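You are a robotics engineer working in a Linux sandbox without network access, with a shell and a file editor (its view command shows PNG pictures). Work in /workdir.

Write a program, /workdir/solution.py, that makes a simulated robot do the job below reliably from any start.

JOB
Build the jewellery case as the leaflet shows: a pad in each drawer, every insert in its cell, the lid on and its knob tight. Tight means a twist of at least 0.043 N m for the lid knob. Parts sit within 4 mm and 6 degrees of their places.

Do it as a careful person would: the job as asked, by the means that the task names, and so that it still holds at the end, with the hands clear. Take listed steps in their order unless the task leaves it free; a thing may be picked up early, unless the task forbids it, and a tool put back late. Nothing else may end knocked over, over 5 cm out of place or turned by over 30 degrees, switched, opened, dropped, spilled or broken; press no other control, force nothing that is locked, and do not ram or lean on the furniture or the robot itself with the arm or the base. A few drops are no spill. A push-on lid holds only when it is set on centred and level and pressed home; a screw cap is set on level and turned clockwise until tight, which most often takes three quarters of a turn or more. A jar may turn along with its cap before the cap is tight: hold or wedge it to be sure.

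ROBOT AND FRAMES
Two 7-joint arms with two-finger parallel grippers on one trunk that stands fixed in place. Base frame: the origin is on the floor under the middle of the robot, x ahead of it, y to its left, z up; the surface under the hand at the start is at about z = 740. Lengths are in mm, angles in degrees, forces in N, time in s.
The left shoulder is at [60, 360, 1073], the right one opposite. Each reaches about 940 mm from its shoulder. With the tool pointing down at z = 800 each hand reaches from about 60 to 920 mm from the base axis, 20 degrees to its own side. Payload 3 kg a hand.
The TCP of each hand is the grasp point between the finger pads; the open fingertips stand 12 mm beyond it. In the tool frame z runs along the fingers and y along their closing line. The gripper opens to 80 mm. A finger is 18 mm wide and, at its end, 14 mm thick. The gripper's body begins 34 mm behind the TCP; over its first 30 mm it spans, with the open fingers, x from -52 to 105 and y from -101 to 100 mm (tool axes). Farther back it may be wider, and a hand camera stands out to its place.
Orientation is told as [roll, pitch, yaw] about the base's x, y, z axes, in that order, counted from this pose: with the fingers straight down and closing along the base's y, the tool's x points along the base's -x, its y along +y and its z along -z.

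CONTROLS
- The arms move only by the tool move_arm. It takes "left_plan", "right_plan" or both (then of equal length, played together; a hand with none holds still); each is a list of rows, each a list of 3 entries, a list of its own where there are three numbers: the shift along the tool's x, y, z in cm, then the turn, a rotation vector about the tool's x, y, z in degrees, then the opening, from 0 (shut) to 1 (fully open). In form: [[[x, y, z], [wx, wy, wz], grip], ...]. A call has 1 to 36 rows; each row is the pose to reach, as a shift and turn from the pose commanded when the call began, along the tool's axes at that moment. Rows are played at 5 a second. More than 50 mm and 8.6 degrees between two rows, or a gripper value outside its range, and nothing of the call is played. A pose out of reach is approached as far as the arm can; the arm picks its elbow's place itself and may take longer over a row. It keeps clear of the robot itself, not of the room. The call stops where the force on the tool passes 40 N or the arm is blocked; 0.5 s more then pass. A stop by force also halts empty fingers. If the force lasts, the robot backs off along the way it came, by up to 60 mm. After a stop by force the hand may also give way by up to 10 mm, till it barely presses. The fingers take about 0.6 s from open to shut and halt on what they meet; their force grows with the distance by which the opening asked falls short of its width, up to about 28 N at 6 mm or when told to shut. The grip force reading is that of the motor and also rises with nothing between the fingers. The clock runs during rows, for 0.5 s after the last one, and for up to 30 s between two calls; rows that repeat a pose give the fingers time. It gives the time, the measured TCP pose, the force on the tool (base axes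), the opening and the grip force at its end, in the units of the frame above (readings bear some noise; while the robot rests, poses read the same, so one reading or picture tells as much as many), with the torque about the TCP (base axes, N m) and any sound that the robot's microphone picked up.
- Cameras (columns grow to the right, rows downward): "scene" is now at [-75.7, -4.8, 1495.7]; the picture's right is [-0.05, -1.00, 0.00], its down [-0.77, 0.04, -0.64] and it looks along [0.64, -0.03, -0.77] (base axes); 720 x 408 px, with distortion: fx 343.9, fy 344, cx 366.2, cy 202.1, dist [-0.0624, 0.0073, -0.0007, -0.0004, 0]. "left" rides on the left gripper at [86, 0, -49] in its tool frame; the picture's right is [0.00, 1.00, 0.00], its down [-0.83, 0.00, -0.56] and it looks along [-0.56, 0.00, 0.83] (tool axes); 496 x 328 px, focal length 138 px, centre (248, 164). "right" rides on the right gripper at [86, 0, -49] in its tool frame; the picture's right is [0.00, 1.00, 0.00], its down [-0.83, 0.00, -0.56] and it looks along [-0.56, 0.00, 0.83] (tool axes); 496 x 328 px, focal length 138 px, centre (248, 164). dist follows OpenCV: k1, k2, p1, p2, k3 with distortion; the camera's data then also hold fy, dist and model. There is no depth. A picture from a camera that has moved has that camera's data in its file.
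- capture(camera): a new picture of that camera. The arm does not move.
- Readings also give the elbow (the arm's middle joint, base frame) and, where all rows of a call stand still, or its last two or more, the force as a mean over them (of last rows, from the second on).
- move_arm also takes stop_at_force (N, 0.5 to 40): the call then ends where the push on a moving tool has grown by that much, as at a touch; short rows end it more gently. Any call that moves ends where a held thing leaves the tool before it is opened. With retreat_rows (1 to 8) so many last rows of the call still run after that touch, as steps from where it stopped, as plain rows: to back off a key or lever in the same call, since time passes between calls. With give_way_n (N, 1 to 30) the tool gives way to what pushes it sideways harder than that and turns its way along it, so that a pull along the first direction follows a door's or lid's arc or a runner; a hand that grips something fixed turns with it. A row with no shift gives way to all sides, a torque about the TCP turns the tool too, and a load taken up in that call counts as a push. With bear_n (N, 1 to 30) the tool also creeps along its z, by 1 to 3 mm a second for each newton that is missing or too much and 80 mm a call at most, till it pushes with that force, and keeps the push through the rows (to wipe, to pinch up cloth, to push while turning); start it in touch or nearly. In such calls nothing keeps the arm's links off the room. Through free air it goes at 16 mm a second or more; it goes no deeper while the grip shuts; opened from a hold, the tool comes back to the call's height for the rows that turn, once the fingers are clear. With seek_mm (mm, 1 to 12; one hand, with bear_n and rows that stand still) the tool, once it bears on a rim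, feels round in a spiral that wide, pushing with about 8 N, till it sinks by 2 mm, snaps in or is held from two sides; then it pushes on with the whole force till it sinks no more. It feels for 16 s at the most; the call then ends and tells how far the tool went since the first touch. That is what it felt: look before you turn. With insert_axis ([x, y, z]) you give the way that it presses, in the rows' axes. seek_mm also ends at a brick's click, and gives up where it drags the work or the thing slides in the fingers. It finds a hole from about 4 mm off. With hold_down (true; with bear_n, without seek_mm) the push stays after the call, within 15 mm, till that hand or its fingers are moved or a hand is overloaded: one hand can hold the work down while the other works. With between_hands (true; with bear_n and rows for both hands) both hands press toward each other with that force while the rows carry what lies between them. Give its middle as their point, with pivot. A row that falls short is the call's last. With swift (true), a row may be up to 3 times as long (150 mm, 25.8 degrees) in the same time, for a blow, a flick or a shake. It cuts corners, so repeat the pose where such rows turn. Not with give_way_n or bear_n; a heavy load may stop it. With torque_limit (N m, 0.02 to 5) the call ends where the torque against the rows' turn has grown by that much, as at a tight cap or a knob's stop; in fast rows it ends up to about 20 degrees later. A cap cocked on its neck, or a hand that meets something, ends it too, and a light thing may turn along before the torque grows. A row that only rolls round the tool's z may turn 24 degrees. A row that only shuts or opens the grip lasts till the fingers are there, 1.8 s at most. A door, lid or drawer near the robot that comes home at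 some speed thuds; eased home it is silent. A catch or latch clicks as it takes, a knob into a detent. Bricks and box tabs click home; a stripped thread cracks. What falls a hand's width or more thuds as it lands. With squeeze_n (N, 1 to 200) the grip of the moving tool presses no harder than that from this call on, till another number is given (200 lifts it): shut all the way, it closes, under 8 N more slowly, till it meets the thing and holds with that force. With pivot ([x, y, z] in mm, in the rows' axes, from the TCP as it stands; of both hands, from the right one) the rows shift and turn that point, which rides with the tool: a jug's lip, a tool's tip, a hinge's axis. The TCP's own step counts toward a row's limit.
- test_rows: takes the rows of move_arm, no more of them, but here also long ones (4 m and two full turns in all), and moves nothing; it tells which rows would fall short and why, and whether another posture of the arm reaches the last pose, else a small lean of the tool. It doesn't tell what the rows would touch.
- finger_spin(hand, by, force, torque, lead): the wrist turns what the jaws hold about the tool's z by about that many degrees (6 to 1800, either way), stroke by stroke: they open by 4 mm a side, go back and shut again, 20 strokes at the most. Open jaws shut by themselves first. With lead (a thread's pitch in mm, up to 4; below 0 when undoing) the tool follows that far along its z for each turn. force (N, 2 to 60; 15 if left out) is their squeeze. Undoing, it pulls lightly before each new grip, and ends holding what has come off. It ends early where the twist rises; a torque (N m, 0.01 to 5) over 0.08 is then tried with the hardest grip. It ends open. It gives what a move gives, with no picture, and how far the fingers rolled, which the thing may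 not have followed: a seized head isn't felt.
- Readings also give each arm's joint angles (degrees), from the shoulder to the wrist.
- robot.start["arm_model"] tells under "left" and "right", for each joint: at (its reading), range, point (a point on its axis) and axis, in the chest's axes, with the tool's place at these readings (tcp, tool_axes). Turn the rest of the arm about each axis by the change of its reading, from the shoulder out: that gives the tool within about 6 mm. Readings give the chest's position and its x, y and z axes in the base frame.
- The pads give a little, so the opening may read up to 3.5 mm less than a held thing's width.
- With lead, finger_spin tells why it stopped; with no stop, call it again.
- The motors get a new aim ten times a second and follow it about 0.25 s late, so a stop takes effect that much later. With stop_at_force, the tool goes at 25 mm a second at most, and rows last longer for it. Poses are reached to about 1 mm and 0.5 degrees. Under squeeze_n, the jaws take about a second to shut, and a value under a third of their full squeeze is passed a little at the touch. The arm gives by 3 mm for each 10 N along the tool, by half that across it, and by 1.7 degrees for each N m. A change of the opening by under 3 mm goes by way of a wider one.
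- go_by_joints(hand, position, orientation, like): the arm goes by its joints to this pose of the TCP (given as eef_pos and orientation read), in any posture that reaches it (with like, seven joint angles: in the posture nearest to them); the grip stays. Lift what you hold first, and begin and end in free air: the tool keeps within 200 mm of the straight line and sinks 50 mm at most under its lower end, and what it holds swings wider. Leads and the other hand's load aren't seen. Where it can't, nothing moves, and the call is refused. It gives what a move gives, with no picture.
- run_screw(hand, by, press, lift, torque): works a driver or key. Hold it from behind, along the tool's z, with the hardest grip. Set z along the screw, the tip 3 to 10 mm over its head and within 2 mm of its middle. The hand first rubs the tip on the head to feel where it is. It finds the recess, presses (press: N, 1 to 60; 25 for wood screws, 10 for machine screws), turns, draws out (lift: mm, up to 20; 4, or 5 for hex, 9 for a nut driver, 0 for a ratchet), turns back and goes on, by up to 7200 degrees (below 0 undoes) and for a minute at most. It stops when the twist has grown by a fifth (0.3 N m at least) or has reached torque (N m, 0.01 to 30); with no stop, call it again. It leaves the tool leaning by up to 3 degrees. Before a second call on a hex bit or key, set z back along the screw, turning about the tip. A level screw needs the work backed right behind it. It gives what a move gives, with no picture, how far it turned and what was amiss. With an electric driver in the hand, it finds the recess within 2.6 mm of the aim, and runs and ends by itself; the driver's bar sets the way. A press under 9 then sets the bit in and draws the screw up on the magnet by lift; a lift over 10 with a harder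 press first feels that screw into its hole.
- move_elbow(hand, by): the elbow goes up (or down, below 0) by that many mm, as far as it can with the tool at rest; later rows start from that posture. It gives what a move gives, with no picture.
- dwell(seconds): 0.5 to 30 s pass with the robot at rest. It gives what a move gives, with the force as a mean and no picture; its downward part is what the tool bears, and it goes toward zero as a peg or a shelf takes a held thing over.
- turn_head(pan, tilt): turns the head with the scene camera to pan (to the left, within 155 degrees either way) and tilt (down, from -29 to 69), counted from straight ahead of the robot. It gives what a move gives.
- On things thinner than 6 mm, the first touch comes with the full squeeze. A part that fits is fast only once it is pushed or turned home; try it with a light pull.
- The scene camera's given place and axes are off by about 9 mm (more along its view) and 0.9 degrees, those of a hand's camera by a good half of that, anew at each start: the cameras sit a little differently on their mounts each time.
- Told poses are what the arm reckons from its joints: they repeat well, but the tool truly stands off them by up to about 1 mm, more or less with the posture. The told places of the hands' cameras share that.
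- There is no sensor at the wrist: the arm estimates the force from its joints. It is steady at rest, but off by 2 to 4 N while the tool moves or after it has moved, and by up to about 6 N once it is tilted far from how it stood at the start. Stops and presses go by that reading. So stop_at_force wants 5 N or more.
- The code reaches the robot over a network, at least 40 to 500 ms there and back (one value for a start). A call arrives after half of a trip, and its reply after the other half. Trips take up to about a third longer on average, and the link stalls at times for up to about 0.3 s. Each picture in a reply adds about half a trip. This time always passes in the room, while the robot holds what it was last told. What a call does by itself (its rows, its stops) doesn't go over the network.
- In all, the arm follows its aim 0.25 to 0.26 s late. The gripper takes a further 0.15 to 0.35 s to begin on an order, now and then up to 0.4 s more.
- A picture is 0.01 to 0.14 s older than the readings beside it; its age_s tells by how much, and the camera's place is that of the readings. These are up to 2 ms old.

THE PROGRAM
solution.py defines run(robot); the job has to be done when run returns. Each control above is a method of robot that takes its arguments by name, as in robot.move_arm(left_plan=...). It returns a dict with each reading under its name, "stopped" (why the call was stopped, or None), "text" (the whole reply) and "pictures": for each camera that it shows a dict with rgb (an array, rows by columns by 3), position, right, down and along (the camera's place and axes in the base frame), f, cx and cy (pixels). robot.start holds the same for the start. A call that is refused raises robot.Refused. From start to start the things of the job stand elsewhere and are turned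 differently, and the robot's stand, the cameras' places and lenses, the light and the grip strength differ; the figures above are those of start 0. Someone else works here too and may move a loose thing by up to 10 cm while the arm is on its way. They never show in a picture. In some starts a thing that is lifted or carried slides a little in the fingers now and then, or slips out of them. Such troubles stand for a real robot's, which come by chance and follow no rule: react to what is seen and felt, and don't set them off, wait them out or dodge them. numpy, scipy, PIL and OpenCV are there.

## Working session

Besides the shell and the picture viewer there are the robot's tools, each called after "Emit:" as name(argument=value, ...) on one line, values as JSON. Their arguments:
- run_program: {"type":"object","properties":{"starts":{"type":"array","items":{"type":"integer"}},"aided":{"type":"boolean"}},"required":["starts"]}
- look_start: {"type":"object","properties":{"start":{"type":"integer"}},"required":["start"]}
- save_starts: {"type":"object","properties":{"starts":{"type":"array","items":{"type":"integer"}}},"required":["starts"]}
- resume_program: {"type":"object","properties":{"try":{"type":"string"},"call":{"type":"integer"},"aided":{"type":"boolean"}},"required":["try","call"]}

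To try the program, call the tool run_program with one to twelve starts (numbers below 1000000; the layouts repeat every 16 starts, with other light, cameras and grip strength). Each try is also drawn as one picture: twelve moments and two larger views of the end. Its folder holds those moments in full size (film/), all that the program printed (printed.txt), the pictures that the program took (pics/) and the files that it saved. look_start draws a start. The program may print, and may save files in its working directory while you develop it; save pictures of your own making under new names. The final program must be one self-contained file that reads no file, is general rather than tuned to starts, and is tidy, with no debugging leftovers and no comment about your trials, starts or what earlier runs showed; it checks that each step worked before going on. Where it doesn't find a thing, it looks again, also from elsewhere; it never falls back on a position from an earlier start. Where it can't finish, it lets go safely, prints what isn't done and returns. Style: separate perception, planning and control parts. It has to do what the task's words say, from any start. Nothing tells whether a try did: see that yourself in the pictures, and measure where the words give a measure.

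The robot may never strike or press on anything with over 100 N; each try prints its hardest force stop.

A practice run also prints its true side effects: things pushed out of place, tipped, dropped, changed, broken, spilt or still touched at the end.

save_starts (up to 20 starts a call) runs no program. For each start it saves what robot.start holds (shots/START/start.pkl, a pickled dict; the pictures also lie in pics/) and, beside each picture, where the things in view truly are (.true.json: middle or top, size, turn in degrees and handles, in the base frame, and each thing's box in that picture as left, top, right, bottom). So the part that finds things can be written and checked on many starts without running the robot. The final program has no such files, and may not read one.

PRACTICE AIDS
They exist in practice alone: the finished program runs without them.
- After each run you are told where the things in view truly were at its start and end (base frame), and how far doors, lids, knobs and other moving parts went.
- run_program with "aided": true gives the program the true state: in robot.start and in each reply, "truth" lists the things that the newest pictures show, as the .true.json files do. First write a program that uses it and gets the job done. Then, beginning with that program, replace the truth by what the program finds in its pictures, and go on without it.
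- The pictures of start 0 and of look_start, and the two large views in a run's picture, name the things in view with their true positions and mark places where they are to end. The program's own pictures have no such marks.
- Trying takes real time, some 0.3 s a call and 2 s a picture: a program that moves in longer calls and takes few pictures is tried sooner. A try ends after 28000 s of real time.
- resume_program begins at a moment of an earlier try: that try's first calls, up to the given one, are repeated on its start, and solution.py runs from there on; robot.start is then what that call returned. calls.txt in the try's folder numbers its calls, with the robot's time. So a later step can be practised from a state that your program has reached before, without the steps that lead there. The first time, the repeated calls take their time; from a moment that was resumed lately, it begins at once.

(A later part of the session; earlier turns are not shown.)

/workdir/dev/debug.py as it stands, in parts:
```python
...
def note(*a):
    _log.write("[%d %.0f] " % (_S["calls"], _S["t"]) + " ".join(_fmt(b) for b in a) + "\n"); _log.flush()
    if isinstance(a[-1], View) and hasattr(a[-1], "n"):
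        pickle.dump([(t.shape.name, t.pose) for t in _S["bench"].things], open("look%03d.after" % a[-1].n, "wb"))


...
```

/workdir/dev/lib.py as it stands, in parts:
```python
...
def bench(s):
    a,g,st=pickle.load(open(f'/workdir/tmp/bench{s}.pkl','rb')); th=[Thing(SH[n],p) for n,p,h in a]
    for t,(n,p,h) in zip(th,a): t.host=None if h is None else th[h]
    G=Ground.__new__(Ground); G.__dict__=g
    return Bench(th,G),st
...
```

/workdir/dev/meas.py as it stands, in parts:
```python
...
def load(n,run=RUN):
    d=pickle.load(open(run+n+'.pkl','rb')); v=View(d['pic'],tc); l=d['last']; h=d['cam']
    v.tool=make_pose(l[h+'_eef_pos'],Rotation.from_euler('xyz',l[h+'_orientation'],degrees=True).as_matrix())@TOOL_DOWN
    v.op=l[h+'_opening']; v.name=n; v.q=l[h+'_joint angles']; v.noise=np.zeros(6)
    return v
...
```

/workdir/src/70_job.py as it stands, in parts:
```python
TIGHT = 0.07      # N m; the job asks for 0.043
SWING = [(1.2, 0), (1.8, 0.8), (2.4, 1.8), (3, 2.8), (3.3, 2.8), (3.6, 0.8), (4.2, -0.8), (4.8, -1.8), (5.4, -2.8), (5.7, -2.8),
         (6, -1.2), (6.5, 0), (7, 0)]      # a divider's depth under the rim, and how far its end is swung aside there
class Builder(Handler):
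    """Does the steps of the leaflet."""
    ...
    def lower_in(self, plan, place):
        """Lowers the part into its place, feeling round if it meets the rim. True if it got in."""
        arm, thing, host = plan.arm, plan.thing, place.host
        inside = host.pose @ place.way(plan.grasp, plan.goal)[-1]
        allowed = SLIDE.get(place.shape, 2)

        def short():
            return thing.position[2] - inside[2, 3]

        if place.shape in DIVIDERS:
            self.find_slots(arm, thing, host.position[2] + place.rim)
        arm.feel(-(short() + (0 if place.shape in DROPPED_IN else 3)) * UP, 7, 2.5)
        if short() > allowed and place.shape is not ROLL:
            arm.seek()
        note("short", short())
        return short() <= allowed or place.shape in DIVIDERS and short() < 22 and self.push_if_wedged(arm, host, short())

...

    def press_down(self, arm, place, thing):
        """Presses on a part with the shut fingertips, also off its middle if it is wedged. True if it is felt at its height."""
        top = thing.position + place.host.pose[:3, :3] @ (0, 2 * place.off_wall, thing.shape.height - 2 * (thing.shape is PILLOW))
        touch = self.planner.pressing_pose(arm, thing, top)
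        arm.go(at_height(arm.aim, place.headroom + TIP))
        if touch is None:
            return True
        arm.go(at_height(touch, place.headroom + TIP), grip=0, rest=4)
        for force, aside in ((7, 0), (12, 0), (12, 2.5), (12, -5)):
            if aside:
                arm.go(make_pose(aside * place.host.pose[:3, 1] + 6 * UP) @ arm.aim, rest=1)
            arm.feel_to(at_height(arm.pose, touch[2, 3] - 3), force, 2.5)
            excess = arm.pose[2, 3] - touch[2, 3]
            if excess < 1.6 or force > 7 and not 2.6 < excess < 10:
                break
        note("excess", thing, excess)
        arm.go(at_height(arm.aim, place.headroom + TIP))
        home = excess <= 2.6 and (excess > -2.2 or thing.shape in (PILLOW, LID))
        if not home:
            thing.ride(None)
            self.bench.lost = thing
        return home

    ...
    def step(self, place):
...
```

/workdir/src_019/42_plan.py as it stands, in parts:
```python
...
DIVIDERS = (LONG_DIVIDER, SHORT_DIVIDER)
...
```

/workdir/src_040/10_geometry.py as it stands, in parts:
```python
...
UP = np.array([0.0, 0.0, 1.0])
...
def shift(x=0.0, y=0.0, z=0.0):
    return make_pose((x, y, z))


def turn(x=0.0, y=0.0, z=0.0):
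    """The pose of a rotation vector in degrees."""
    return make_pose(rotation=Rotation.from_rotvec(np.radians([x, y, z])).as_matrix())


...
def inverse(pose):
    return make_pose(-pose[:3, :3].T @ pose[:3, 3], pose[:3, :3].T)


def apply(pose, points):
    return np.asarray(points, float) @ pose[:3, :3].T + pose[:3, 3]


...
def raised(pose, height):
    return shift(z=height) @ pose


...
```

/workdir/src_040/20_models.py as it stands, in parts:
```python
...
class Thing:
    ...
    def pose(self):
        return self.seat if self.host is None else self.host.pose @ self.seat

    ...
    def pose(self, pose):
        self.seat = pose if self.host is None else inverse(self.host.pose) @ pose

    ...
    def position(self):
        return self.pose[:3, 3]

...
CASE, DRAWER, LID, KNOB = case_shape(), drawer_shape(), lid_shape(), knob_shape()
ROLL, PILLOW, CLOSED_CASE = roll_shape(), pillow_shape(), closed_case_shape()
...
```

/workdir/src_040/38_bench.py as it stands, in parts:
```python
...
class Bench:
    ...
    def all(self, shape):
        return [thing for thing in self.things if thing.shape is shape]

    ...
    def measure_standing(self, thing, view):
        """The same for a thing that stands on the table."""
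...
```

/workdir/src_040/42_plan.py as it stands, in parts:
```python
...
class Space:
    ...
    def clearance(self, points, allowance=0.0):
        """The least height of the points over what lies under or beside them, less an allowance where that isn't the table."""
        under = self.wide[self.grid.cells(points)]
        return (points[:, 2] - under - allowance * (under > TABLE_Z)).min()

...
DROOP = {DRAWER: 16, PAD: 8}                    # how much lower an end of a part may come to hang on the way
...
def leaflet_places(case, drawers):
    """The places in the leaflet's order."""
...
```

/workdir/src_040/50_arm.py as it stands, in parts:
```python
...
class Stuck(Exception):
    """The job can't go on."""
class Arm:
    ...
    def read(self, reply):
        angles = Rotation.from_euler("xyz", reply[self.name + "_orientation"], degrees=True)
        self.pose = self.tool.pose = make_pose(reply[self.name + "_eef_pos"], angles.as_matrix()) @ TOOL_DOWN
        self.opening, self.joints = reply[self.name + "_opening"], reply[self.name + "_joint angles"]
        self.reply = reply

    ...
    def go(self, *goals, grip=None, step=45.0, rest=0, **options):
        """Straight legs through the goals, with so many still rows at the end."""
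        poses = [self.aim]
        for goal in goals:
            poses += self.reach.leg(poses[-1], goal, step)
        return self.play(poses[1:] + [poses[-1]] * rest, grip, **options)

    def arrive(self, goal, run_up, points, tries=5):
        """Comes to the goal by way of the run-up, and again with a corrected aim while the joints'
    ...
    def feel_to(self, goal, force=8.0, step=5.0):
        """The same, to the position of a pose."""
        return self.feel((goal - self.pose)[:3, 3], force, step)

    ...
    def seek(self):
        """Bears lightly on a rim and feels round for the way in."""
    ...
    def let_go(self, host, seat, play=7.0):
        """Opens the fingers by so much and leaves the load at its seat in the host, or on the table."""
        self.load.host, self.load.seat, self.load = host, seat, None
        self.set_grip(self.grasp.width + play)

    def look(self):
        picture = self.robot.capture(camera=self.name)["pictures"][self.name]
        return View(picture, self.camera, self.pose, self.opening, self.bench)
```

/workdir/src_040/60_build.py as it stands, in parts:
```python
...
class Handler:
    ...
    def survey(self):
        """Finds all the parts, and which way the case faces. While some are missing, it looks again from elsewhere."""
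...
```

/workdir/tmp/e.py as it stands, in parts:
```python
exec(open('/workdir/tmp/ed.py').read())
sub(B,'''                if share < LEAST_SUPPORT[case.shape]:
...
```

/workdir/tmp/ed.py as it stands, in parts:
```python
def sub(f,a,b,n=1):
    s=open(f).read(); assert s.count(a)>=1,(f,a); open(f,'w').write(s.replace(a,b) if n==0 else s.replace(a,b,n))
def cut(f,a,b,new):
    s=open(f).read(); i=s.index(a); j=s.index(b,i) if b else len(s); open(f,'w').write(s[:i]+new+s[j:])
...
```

```bash
cd /workdir; grep -n "^\[9[7-9] \|^\[10[0-3] " runs/041_start7/log.txt | cut -c1-170; echo; for s in 11 5; do grep -A4 "\] short [0-9][0-9]\.\|\] short [89]\." runs/041_start$s/log.txt | cut -c1-140; done; echo; grep -B3 -A3 "LIMIT" runs/041_start11/log.txt | cut -c1-170; echo natural; for f in runs/03[0-7]_*/log.txt; do awk -v f=$f '/ fill /{p=$0} / seek /{ if (p ~ /divider/) {print f, prev; getline; print "   ", $0}} {prev=$0}' $f; done | cut -c1-150
```

```text
86:[98 220] feel [ -0.    -0.   -26.06] [ 0.4  0.6 -7.2] [1.4 0.7 1.1] True
87:[99 238] seek [523.2   1.1 817.6] [2.5 6.3 8. ] (left joints allow a turn about the tool's z of: [190.0, -210.0],the left tool went since the first touch: [2.9, -0.3, 
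88:[100 239] short 14.46
89:[102 241] JOINTS left (32,27,5,119,-3,33,-48)
90:[102 241] TRUE long divider tool-axes [-2.05  0.91 -0.4 ] yaw -0.40 tilt 10
91:[102 241] standing case 0.98 [ 2.27  1.46  0.   -0.    0.    0.11] v24
92:[103 248] STOPPED stopped in row 24 (left hand): the force on the tool passed its limit at 40 N (the readings are from after the stop); the commanded pose is now the m
93:[103 248] LIMIT move_arm (left_plan) stopped in row 24 (left hand): the force on the tool passed its limit at 40 N (the readings are from after the stop); the commande
94:[103 248] travel failed (25.57,0.51) (14.30,14.70,2.20,146.30,-0.70,18.80,-72.70) (left joints allow a turn about the tool's z of: [180.0, -240.0],stops so far: 1, the
95:[103 248] SETBACK the left arm didn't get there

[331 722] short 8.21
[333 725] JOINTS left (30,42,14,94,-12,42,-43)
[333 725] TRUE short divider tool-axes [-1.42  0.85 -6.91] yaw 0.10 tilt 18
[333 725] standing case 0.94 [ 0.   -3.33 -0.   -0.   -0.   -0.19] v90
[335 734] feel [  0.1   -0.55 -25.2 ] [ -0.2  -0.6 -18.6] [0.8 1.3 0.3] True
[236 455] short 8.60
[238 457] JOINTS left (19,17,9,138,-7,22,6)
[238 457] TRUE short divider tool-axes [-1.36  0.19 -6.33] yaw 0.50 tilt 17
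[238 457] standing case 0.88 [-0.47 -0.54  0.    0.   -0.    0.33] v48
[240 465] feel [  0.01   0.16 -24.5 ] [  0.4   0.2 -18. ] [0.1 0.9 0.6] True
--
[437 821] short 10.93
[439 824] JOINTS left (2,18,23,138,-16,25,16)
[439 824] TRUE short divider tool-axes [-0.65  0.24 -5.52] yaw -0.40 tilt 15
[439 824] standing case 0.83 [ 0.81  0.64 -0.    0.   -0.    0.91] v99
[441 831] feel [  0.27   0.61 -24.8 ] [  0.7   0.  -18. ] [-0.7  1.3  0.1] True

[418 909] unwound left (-4.70,14.50,-22.40,113.50,6.60,53.20,60.20)
[420 915] arrive [0.09 0.45 0.02]
[421 917] arrive [0.17 0.25 0.12]
[422 919] LIMIT move_arm (right_plan,stop_at_force) stopped in row 5 (right hand): the force on the tool passed its limit at 40 N (the readings are from after the stop); 
[422 919] feel [ -0.    0.  -14.3] [ -0.1   0.7 -10. ] [2.3 0.4 0.1] True
[423 921] grip short divider 27.60 28.00 8.00
[430 940] JOINTS left (35,22,15,114,-61,36,8)
--
[590 1261] fallen 135.24 0.98 ([ 498.22 -371.23  741.2 ],90.00)
[593 1273] arrive [0.64 0.58 0.81]
[594 1275] arrive [0.04 0.67 0.21]
[595 1276] LIMIT move_arm (right_plan,stop_at_force) stopped in row 5 (right hand): the force on the tool passed its limit at 40 N (the readings are from after the stop);
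[595 1276] feel [ -0.   -0.  -14.6] [  0.6   0.6 -10.2] [-0.8  0.9  3.3] True
[596 1278] grip short divider 27.60 28.00 7.90
[602 1294] JOINTS left (-63,-55,109,115,45,27,-62)
natural
runs/030_start82/log.txt [289 603] feel [ -0.   -0.  -44.1] [ -0.5  -0.7 -14.8] [ 0.4  0.  -0.8] True
    [291 622] short 0.10
runs/030_start84/log.txt [296 609] feel [ -0.    -0.   -43.87] [  0.9   0.  -10.6] [ 0.5 -1.9  0.1] True
    [298 627] short 25.59
runs/030_start92/log.txt [280 551] feel [ -0.    -0.   -43.66] [  0.    0.3 -11.6] [-1.3  0.5 -0.2] True
    [282 571] short -0.00
runs/032_start100/log.txt [293 585] STOPPED stopped in row 8 (left hand): it sank and bears again, or is held from two sides; the commanded pose is no
    [293 585] short 3.60
runs/032_start93/log.txt [279 548] feel [ -0.   -0.  -44.2] [ -0.7  -0.3 -24.2] [-1.1 -0.5  0.7] True
    [281 566] short 12.80
runs/033_start114/log.txt [299 645] feel [ -0.    -0.   -43.79] [  0.   -1.5 -13.2] [-3.7 -1.9 -0.2] True
    [301 665] short -0.14
runs/033_start120/log.txt [271 557] STOPPED stopped in row 8 (left hand): it sank and bears again, or is held from two sides; the commanded pose is no
    [271 557] short 2.87
runs/037_start138/log.txt [245 476] feel [ -0.   -0.  -43.8] [  0.4  -0.3 -15.9] [-0.9 -0.1 -0.5] True
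    [247 494] short 22.40
runs/037_start138/log.txt [374 799] STOPPED stopped in row 8 (left hand): it sank and bears again, or is held from two sides; the commanded pose is no
    [374 799] short 2.87
```

```bash
cd /workdir; grep -n "def carriage" -A32 src/42_plan.py; sed -n 92,125p runs/041_start7/log.txt | cut -c1-150 | grep -v STOPPED; grep "LIMIT" runs/041_start7/log.txt | sed 's/.*measured one//' | cut -c1-260; python tmp/rw.py 3 041_start7:23 041_start7:24 041_start7:25; ls runs/041_start7/film
```

```text
588:    def carriage(self, arm, goal):
589-        """Rows that carry a load to the goal without haste, no higher than need be and clear of the table's edge.
590-
591-        They are at the needed height some rows early and leave it as late, more of them if the load may have shifted."""
592-        load, space = arm.load, Space(self.bench, [arm.load])
593-        under = apply(load.seat, base_points(load.shape))
594-        points = np.concatenate([hand_points(arm.opening), apply(load.seat, load.shape.vertices), under])
595-        line = [arm.aim] + arm.reach.leg(arm.aim, goal, 16)
596-        sideways, count = np.cross((goal - arm.aim)[:3, 3], UP), len(line)
597-
598-        def bent(bulge):
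599-            return [make_pose(sideways * bulge * np.sin(np.pi * k / (count - 1))) @ pose for k, pose in enumerate(line)]
600-
601-        def cost(bulge):
602-            below = np.concatenate([apply(pose, under) for pose in bent(bulge)])
603-            covered, edge = space.tight[WHOLE_TABLE.cells(below)] > TABLE_Z, self.bench.ground.room_at(below) < 20
604-            reach = max(arm.reach.cost(pose) for pose in bent(bulge))
605-            return covered.mean() + 3 * edge.mean() + 0.3 * abs(bulge) + 0.05 * min(reach, 100)
606-
607-        poses = bent(min((0, 0.12, -0.12, 0.25, -0.25, 0.4, -0.4), key=cost))
608-        needs = np.array([pose[2, 3] - space.clearance(apply(pose, points), DROOP.get(load.shape, 0)) + 12 for pose in poses])
609-        needs[[0, -1]] = np.maximum(needs[[0, -1]], (arm.aim[2, 3], goal[2, 3]))
610-        rows_apart = np.abs(np.subtract.outer(range(count), range(count)))
611-        levels = (needs - 14 * (rows_apart - (4 if arm.load_in_doubt else 1)).clip(0)).max(axis=1)
612-        poses = [raised(pose, level - pose[2, 3]) for pose, level in zip(poses, levels)]
613-        return arm.reach.leg(arm.aim, poses[0], 14) + poses + arm.reach.leg(poses[-1], goal, 14)
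614-
615-    def vantages(self, arm, spot, height, top):
616-        """Poses from which the camera, that high over a spot, sees it from above and from three sides; the hand stays over the top."""
617-        space, points, poses = Space(self.bench, [arm.tool]), hand_points(FULL_OPENING), []
618-        middle = arm.reach.wrist_middle + arm.reach.bearing(make_pose(spot))
619-        sense = np.copysign(1, arm.reach.wrist_turn(arm.aim))
620-        for turned, slant in ((115, 0.55), (0, 0.15), (0, 0.55), (-115, 0.55)):
[103 248] LIMIT move_arm (left_plan) stopped in row 24 (left hand): the force on the tool passed its limit at 40 N (the readings are from after the st
[103 248] travel failed (25.57,0.51) (14.30,14.70,2.20,146.30,-0.70,18.80,-72.70) (left joints allow a turn about the tool's z of: [180.0, -240.0],sto
[103 248] SETBACK the left arm didn't get there
[104 250] LIMIT move_arm (left_plan) stopped in row 9 (left hand): the force on the tool passed its limit at 40 N (the readings are from after the sto
[104 250] travel failed (23.57,1.01) (8.00,14.70,0.90,148.70,-0.90,15.60,-80.50) (left joints allow a turn about the tool's z of: [170.0, -250.0],stop
[104 250] SETBACK the left arm didn't get there
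[105 255] LIMIT move_arm (left_plan) stopped in row 18 (left hand): the force on the tool passed its limit at 40 N (the readings are from after the st
[105 255] travel failed (40.28,83.80) (23.70,20.20,-16.00,143.80,16.40,16.60,-0.80) (left joints allow a turn about the tool's z of: [270.0, -150.0],s
[105 255] SETBACK the left arm didn't get there
[107 260] feel [ -0.73   0.9  -29.9 ] [-0.4  0.4  0. ] [ 1.  -1.4  2.1] True
[112 266] JOINTS left (44,-3,-35,143,-3,39,78)
[114 271] JOINTS left (38,5,-31,133,4,41,-43)
[116 274] JOINTS left (38,-8,-40,147,-8,39,-43)
[118 280] JOINTS left (36,8,-35,130,6,43,-166)
[118 280] fallen 96.67 0.85 ([536.49 337.22 808.22],169.40)
[120 284] JOINTS left (38,2,-35,139,2,39,-161)
[122 290] JOINTS left (49,10,-42,131,10,41,-47)
[124 293] JOINTS left (48,0,-46,141,0,38,-45)
[126 298] JOINTS left (45,0,-42,141,0,38,70)
[126 298] fallen 106.47 0.85 ([536.73 337.29 808.18],169.58)
[126 298] options 374 (0.70,0.70,0.70)
[126 298] turn over long divider left [ 0.    0.   -9.31] lean 0.13 10.42 tilt 10.42 0.00 0.00 [565. 440.]
[128 306] arrive [0.15 0.59 0.82]
[129 308] arrive [0.19 0.47 0.63]
[130 312] feel [ -0.09   0.05 -44.93] [  0.1   0.  -44.8] [1.3 0.3 0.6] False
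[131 314] grip long divider 1.80 2.40 33.40
[133 318] LIMIT move_arm (left_plan) stopped in row 11 (left hand): the force on the tool passed its limit at 45 N (the readings are from after the st
[133 318] travel failed (39.19,21.38) (17.40,25.80,-20.20,132.80,22.50,28.30,-1.20) (left joints allow a turn about the tool's z of: [260.0, -140.0],s
[133 318] EXC ce)
         ~~~~~~^^^^^^^
 ((-0.60,-0.20,4.70),(0.80,-0.70,-0.60)) ((14.30,14.70,2.20,146.30,-0.70,18.80,-72.70),(-28.40,13.50,2.80,113.30,-0.80,53.20,-154.30)) ((492.90,229.50,815.00),(599.40,-620.10,990.30)) ((214.00,316.90,1358.00),(196.90,-429.90,1361.20))
 ((1.00,-0.20,3.20),(0.80,0.00,-1.70)) ((8.00,14.70,0.90,148.70,-0.90,15.60,-80.50),(-28.40,13.50,2.80,113.30,-0.80,53.20,-154.30)) ((494.80,290.60,807.90),(599.60,-619.90,990.30)) ((218.10,337.00,1358.20),(196.90,-429.90,1361.20))
 ((-0.30,-0.40,2.40),(-0.20,-1.10,-1.30)) ((23.70,20.20,-16.00,143.80,16.40,16.60,-0.80),(-28.40,13.50,2.80,113.30,-0.80,53.20,-154.30)) ((520.20,324.20,794.80),(599.50,-620.00,990.20)) ((237.10,307.10,1342.10),(196.90,-429.90,1361.20))
 ((0.30,-1.40,5.40),(0.10,-1.00,-1.70)) ((17.40,25.80,-20.20,132.80,22.50,28.30,-1.20),(-28.40,13.50,2.80,113.30,-0.80,53.20,-154.30)) ((558.80,402.90,792.80),(599.60,-619.70,990.40)) ((266.20,325.10,1324.10),(196.90,-429.90,1361.20))
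00_0s.png
01_23s.png
02_35s.png
03_79s.png
04_101s.png
05_121s.png
06_139s.png
07_164s.png
08_193s.png
09_238s.png
10_271s.png
11_318s.png
```

View /workdir/runs/041_start7/film.png

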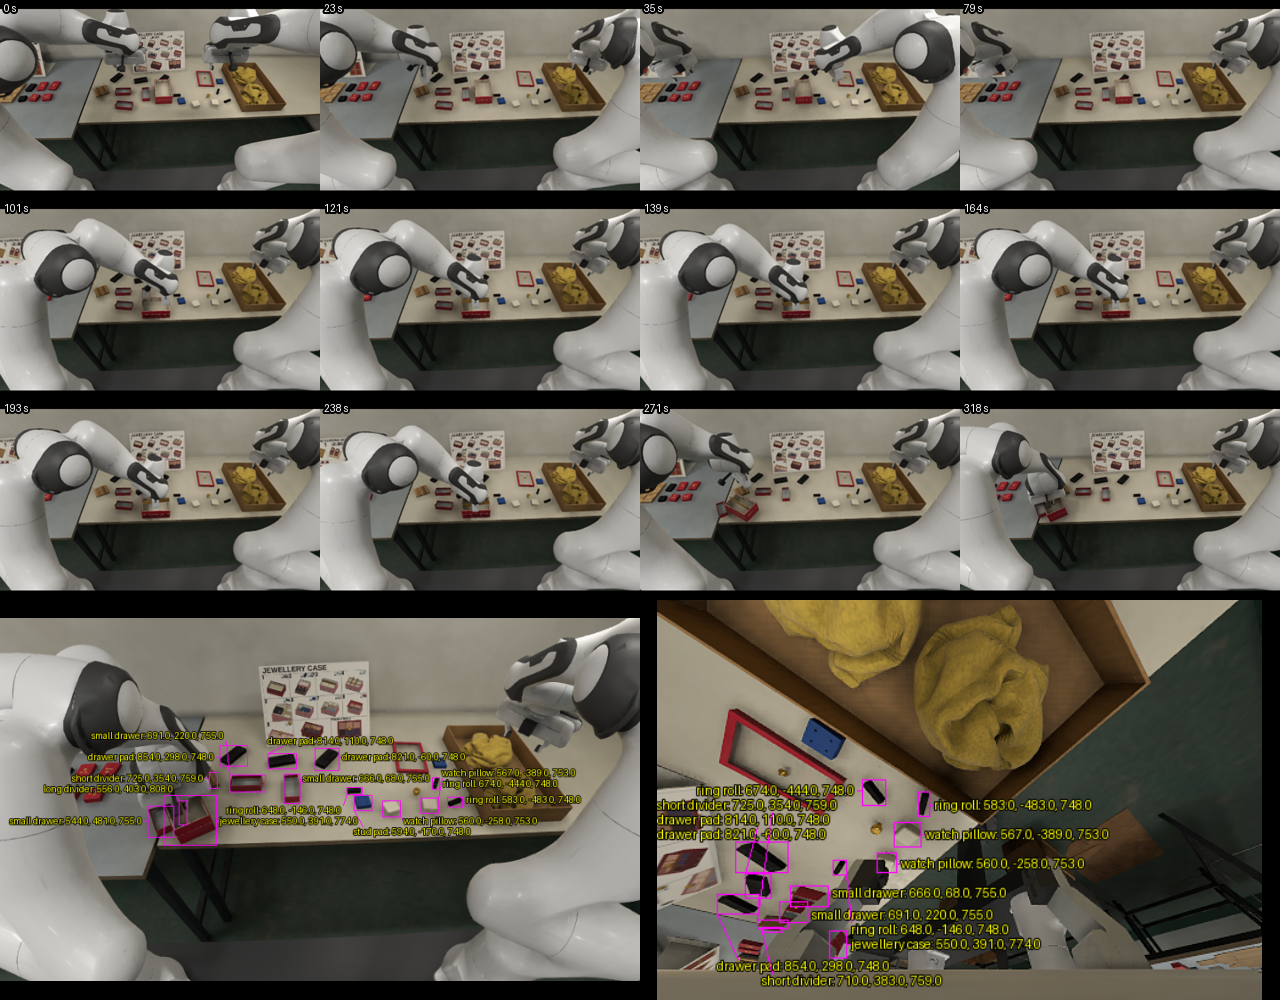

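```bash
cd /workdir; grep -n "def clearance" -A14 src/40_reach.py src/42_plan.py | cut -c1-170; python - <<'E'
exec(open('/workdir/tmp/ed.py').read())
cut(J,'''        if short() > allowed and place.shape is not ROLL:
''','''    def press_down(''','''        if short() > (JAMMED_BELOW if place.shape in DIVIDERS else allowed) and place.shape is not ROLL:
            arm.seek()
        note("short", short())
        if short() <= allowed:
            return True
        if place.shape in DIVIDERS:
            self.draw_out(arm, host)
        return False

    def draw_out(self, arm, case):
        """Lifts a divider that has stuck half way clear of the case. If the case comes along, it sets it back and tries with a twist."""
        low = arm.pose
        for twist in (0, 4, -4):
            arm.go(raised(low, 6) @ turn(z=twist), raised(low, 25), step=4, rest=3)
            if self.bench.measure_standing(case, arm.look()):
                arm.go(raised(low, 50))
                return
            arm.feel_to(low, 10, 2.5)
        arm.let_go(case, inverse(case.pose) @ arm.load.pose)
        raise Stuck("a divider is jammed in the case")

''')
sub(J,'''SWING = [''','''JAMMED_BELOW = 22      # a divider that stops this near to its seat is past the rim, and bearing on it would only jam it
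SWING = [''')
sub(P,'''        needs = np.array([pose[2, 3] - space.clearance(apply(pose, points), DROOP.get(load.shape, 0)) + 12 for pose in poses])
''','''        droop = 20 if arm.load_in_doubt and load.shape in DIVIDERS else DROOP.get(load.shape, 0)
        needs = np.array([pose[2, 3] - space.clearance(apply(pose, points), droop) + 12 for pose in poses])
''')
E
cat > dev/e9.py <<'E'

def experiment(b):
    b.survey(); b.case = b.bench.all(CASE)[0]
    places = leaflet_places(b.case, b.bench.all(DRAWER)); b.places = places[6:] + places[:6]
    Builder.needs_lane = lambda self: False
    key = int(abs(b.arms[0].robot.start["left_eef_pos"][0] * 10 + b.arms[0].robot.start["left_eef_pos"][1] * 70))
    rng = np.random.default_rng(key); low = Builder.lower_in; slots = Builder.find_slots; target = b.places[int(abs(b.case.position[1]) > 90)]; done = []
    def lower_in(self, plan, place):
        arm, t = plan.arm, plan.thing
        if place is target:
            xs = apply(t.seat, t.shape.vertices)[:, 0]; pivot = xs[np.argmin(np.abs(xs))]
            arm.arrive(arm.pose @ shift(x=pivot) @ turn(z=np.degrees(-2.5 / np.ptp(xs))) @ shift(x=-pivot), 10 * UP, apply(t.seat, t.shape.vertices))
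            Builder.find_slots = staticmethod(lambda *a: None); done.append(1); note("FORCED")
        return low(self, plan, place)
    Builder.lower_in = lower_in
    for place in b.places[:2]:
        for _ in range(12):
            try: b.step(place)
            except Setback as why: note("SETBACK", why)
            if done and not any(a.load for a in b.arms): return
            if place.part is not None: break
E
./mk.sh dev/e9.py
```

```text
src/42_plan.py:48:    def clearance(self, points, allowance=0.0):
src/42_plan.py-49-        """The least height of the points over what lies under or beside them, less an allowance where that isn't the table."""
src/42_plan.py-50-        under = self.wide[self.grid.cells(points)]
src/42_plan.py-51-        return (points[:, 2] - under - allowance * (under > TABLE_Z)).min()
src/42_plan.py-52-
src/42_plan.py-53-    def cost(self, points, least=1.4):
src/42_plan.py-54-        cells = self.grid.cells(points)
src/42_plan.py-55-        if (points[:, 2] - self.tight[cells]).min() < least:
src/42_plan.py-56-            return np.inf
src/42_plan.py-57-        return float((points[:, 2] - self.wide[cells]).min() < least)
src/42_plan.py-58-
src/42_plan.py-59-
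src/42_plan.py-60-class Grasp:
src/42_plan.py-61-    """A way to hold a part: the fingertips at a spot of its frame, closing across the given width.
src/42_plan.py-62-
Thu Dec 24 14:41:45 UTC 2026
```

Emit:
run_program(starts=[7,11])

```text
start 7: the program ran to its end; ended at 167 s after 62 calls; force stops 0; side effects: none; picture: runs/042_start7/film.png
truly, at the start (base frame, mm): jewellery case middle [664.0, -50.0, 774.0], turned -179.0 degrees; small drawer middle [666.0, 68.0, 755.0], turned 94.0 degrees; drawer pad middle [821.0, -60.0, 748.0], turned 54.0 degrees; small drawer middle [564.0, 209.0, 755.0], turned 172.0 degrees; drawer pad middle [814.0, 110.0, 748.0], turned -167.0 degrees; small drawer middle [691.0, 220.0, 755.0], turned 0.0 degrees; drawer pad middle [854.0, 298.0, 748.0], turned -124.0 degrees; long divider middle [695.0, 411.0, 759.0], turned 27.0 degrees; short divider middle [710.0, 383.0, 759.0], turned 27.0 degrees; short divider middle [725.0, 354.0, 759.0], turned 27.0 degrees; ring roll middle [583.0, -483.0, 748.0], turned -69.0 degrees; ring roll middle [648.0, -146.0, 748.0], turned 92.0 degrees; ring roll middle [674.0, -444.0, 748.0], turned -29.0 degrees; watch pillow middle [560.0, -258.0, 753.0], turned 107.0 degrees; stud pad middle [594.0, -170.0, 748.0], turned 97.0 degrees; watch pillow middle [567.0, -389.0, 753.0], turned -97.0 degrees
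truly, at the end (base frame, mm): jewellery case middle [520.0, 0.0, 774.0], turned -90.0 degrees; small drawer middle [666.0, 68.0, 755.0], turned 94.0 degrees; drawer pad middle [821.0, -60.0, 748.0], turned 54.0 degrees; small drawer middle [564.0, 209.0, 755.0], turned 172.0 degrees; drawer pad middle [814.0, 110.0, 748.0], turned -167.0 degrees; small drawer middle [691.0, 220.0, 755.0], turned 0.0 degrees; drawer pad middle [854.0, 298.0, 748.0], turned -124.0 degrees; long divider middle [491.0, 230.0, 754.0], turned -90.0 degrees; short divider middle [710.0, 383.0, 759.0], turned 27.0 degrees; short divider middle [725.0, 354.0, 759.0], turned 27.0 degrees; ring roll middle [583.0, -483.0, 748.0], turned -69.0 degrees; ring roll middle [648.0, -146.0, 748.0], turned 92.0 degrees; ring roll middle [674.0, -444.0, 748.0], turned -29.0 degrees; watch pillow middle [560.0, -258.0, 753.0], turned 107.0 degrees; stud pad middle [594.0, -170.0, 748.0], turned 97.0 degrees; watch pillow middle [567.0, -389.0, 753.0], turned -97.0 degrees

start 11: the program ran to its end; ended at 199 s after 77 calls; force stops 0; side effects: none; picture: runs/042_start11/film.png
truly, at the start (base frame, mm): jewellery case middle [653.0, -131.0, 774.0], turned -165.0 degrees; small drawer middle [493.0, 16.0, 755.0], turned -89.0 degrees; drawer pad middle [628.0, 46.0, 748.0], turned -80.0 degrees; small drawer middle [480.0, 106.0, 755.0], turned -87.0 degrees; drawer pad middle [729.0, 39.0, 748.0], turned -177.0 degrees; small drawer middle [428.0, 181.0, 755.0], turned -94.0 degrees; drawer pad middle [751.0, 211.0, 748.0], turned 3.0 degrees; long divider middle [550.0, 317.0, 759.0], turned -8.0 degrees; short divider middle [546.0, 285.0, 759.0], turned -8.0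 degrees; short divider middle [542.0, 254.0, 759.0], turned -8.0 degrees; ring roll middle [431.0, -433.0, 748.0], turned 121.0 degrees; ring roll middle [568.0, -487.0, 748.0], turned -128.0 degrees; ring roll middle [700.0, -566.0, 748.0], turned -168.0 degrees; watch pillow middle [432.0, -268.0, 753.0], turned 76.0 degrees; stud pad middle [512.0, -296.0, 748.0], turned -76.0 degrees; watch pillow middle [523.0, -582.0, 753.0], turned 42.0 degrees
truly, at the end (base frame, mm): jewellery case middle [579.0, -80.0, 774.0], turned 15.0 degrees; small drawer middle [493.0, 16.0, 755.0], turned -89.0 degrees; drawer pad middle [628.0, 46.0, 748.0], turned -80.0 degrees; small drawer middle [480.0, 106.0, 755.0], turned -87.0 degrees; drawer pad middle [729.0, 39.0, 748.0], turned -177.0 degrees; small drawer middle [428.0, 181.0, 755.0], turned -94.0 degrees; long divider middle [579.0, -81.0, 793.0], turned 15.0 degrees; short divider middle [620.0, 154.0, 741.0], turned 30.0 degrees; short divider middle [542.0, 253.0, 759.0], turned -8.0 degrees; ring roll middle [431.0, -433.0, 748.0], turned 121.0 degrees; ring roll middle [568.0, -487.0, 748.0], turned -128.0 degrees; ring roll middle [700.0, -566.0, 748.0], turned -168.0 degrees; watch pillow middle [432.0, -268.0, 753.0], turned 76.0 degrees; stud pad middle [512.0, -296.0, 748.0], turned -76.0 degrees; watch pillow middle [523.0, -582.0, 753.0], turned 42.0 degrees; stud pad middle [416.0, -119.0, 748.0], turned 178.0 degrees
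```

```bash
cd /workdir; for s in 7 11; do grep -A9 FORCED runs/042_start$s/log.txt | cut -c1-130; echo; done; cp -r src src_043; python fin.py; cp solution.py tmp/final_043.py; wc -l solution.py; grep -n "note(\|checkpoint\|open(\|pickle\|truth" solution.py; python -m pyflakes solution.py 2>&1 | head; diff tmp/final_038.py solution.py | head -150
```

```text
[53 143] FORCED
[54 146] feel [ -0.    -0.   -43.69] [  0.5   0.1 -17.5] [ 1.6  0.8 -0.6] True
[55 149] STOPPED stopped in row 8 (left hand): it sank and bears again, or is held from two sides; the commanded pose is now the m
[55 149] seek [518.3  -0.4 818.5] [ 0.5 -0.1  1.1] (left joints allow a turn about the tool's z of: [190.0, -200.0],the left tool 
[55 149] short 15.61
[57 153] JOINTS left (35,26,2,119,-4,35,-47)
[57 153] standing case 0.99 [ 0.36  0.29  0.    0.    0.   -0.1 ] v14
[60 163] feel [  0.3   -0.47 -24.4 ] [  1.2  -0.5 -22.2] [1.2 1.7 5.7] False
[62 167] cpu 23.01

[68 178] FORCED
[69 180] feel [ -0.    -0.   -44.01] [  0.4  -0.1 -14.2] [0.5 0.7 0. ] True
[70 183] STOPPED stopped in row 8 (left hand): it sank and bears again, or is held from two sides; the commanded pose is now the m
[70 183] seek [547.6 -67.1 818.2] [1.1 0.6 0.7] (left joints allow a turn about the tool's z of: [210.0, -180.0],the left tool wen
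[70 183] short 16.27
[72 187] JOINTS left (24,35,17,106,-13,37,-24)
[72 187] standing case 0.92 [ 0.28 -1.22 -0.   -0.   -0.   -0.12] v18
[75 197] feel [ -0.49  -0.65 -25.5 ] [ -0.2  -0.9 -22.3] [0.6 0.7 0.9] True
[77 199] cpu 27.77

used once: [] attrs never read: set()
undefined: set()
2807 lines; longer than 120: 99 130: 38 140: 11
2806 solution.py
python3.13: No module named pyflakes
1217,1220c1217,1221
<     def search_fallen(self, thing, views, spot, radius):
<         """Looks round a spot for a thing that may lie any way up. True if it is found."""
<         guesses = [thing.pose] + [rack.pose @ seat for rack in self.all(RACK) for shape, seat in RACK_SEATS if shape is thing.shape
<                                   and not any(other.host is rack and close(other.seat, seat, 8, 360) for other in self.things)]
---
>     def search_fallen(self, thing, views, spot, radius, places=()):
>         """Looks round a spot for a thing that may lie any way up, a divider also in its slots. True if it is found."""
>         guesses = [thing.pose] + [place.host.pose @ place.seat for place in places if place.shape in DIVIDERS]
>         guesses += [rack.pose @ seat for rack in self.all(RACK) for shape, seat in RACK_SEATS if shape is thing.shape
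>                     and not any(other.host is rack and close(other.seat, seat, 8, 360) for other in self.things)]
1231a1233,1243
>     def follow_case(self, views):
>         """Measures the case anew if the views show the spot where it stood, and searches for it if it isn't there."""
>         for case in (thing for thing in self.loose() if thing.shape in CASES and thing is not self.lost):
>             before, shown = case.pose, best_views(case, views, 3)
>             if shown and np.linalg.norm(shown[0].pose[:2, 3] - case.position[:2]) < 250:
>                 share = fit_standing(case, shown, self.near(case), (6, 3, 2, 1.5))
>                 if share < LEAST_SUPPORT[case.shape] or close(before, case.pose, 3, 2):
>                     case.pose = before
>                 if share < LEAST_SUPPORT[case.shape]:
>                     self.search(case, views)
> 
1592a1605,1606
>         elif self.shape in DIVIDERS:
>             fits = mismatch(self.shape, seat, pose) < 7
1914c1928,1929
<         needs = np.array([pose[2, 3] - space.clearance(apply(pose, points), DROOP.get(load.shape, 0)) + 12 for pose in poses])
---
>         droop = 20 if arm.load_in_doubt and load.shape in DIVIDERS else DROOP.get(load.shape, 0)
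>         needs = np.array([pose[2, 3] - space.clearance(apply(pose, points), droop) + 12 for pose in poses])
2240,2241c2255,2258
<     def find_lost(self):
<         """Finds the lost thing, however it lies: first from high up, in wider and wider circles, then from close by."""
---
>     def find_lost(self, places):
>         """Finds the lost thing, however it lies: first from high up, in wider and wider circles, then from close by.
> 
>         It may have got into one of its places, or have pushed the case along."""
2250c2267,2269
<             if views and bench.search_fallen(thing, views, spot, 160):
---
>             if views:
>                 bench.follow_case(views)
>             if views and bench.search_fallen(thing, views, spot, 160, places):
2253c2272
<                 if bench.search_fallen(thing, views[:5], thing.centre, 30):
---
>                 if bench.search_fallen(thing, views[:5], thing.centre, 30, places):
2394a2414,2416
> JAMMED_BELOW = 22      # a divider that stops this near to its seat is past the rim, and bearing on it would only jam it
> SWING = [(1.2, 0), (1.8, 0.8), (2.4, 1.8), (3, 2.8), (3.3, 2.8), (3.6, 0.8), (4.2, -0.8), (4.8, -1.8), (5.4, -2.8), (5.7, -2.8),
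>          (6, -1.2), (6.5, 0), (7, 0)]      # a divider's depth under the rim, and how far its end is swung aside there
2431a2454,2463
>     @staticmethod
>     def find_slots(arm, divider, rim):
>         """Lowers a divider past the rim, swinging its ends to both sides.
> 
>         An end that stayed on the rim wouldn't be felt: the divider would turn in the fingers till it jammed."""
>         level = raised(arm.aim, rim - divider.position[2])
>         lever = np.abs(apply(divider.seat, divider.shape.vertices)[:, 0]).max()
>         rows = [raised(level, -depth) @ turn(z=np.degrees(aside / lever)) for depth, aside in SWING]
>         arm.play([between(arm.aim, rows[0], share) for share in (0.25, 0.5, 0.75)] + rows, stop_at_force=10)
> 
2440a2473,2474
>         if place.shape in DIVIDERS:
>             self.find_slots(arm, thing, host.position[2] + place.rim)
2442c2476
<         if short() > allowed and place.shape is not ROLL:
---
>         if short() > (JAMMED_BELOW if place.shape in DIVIDERS else allowed) and place.shape is not ROLL:
2444c2478,2494
<         return short() <= allowed
---
>         if short() <= allowed:
>             return True
>         if place.shape in DIVIDERS:
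>             self.draw_out(arm, host)
>         return False
> 
>     def draw_out(self, arm, case):
>         """Lifts a divider that has stuck half way clear of the case. If the case comes along, it sets it back and tries with a twist."""
>         low = arm.pose
>         for twist in (0, 4, -4):
>             arm.go(raised(low, 6) @ turn(z=twist), raised(low, 25), step=4, rest=3)
>             if self.bench.measure_standing(case, arm.look()):
>                 arm.go(raised(low, 50))
>                 return
>             arm.feel_to(low, 10, 2.5)
>         arm.let_go(case, inverse(case.pose) @ arm.load.pose)
>         raise Stuck("a divider is jammed in the case")
2447c2497
<         """Presses on a part with the shut fingertips, also off its middle if it is wedged. True if it is as low as it belongs."""
---
>         """Presses on a part with the shut fingertips, also off its middle if it is wedged. True if it is felt at its height."""
2462c2512,2513
<         if excess > 2.6:
---
>         home = excess <= 2.6 and (excess > -2.2 or thing.shape in (PILLOW, LID))
>         if not home:
2465c2516
<         return excess <= 2.6
---
>         return home
2662d2712
<         self.find_lost()
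2663a2714
>         self.find_lost(places)
```

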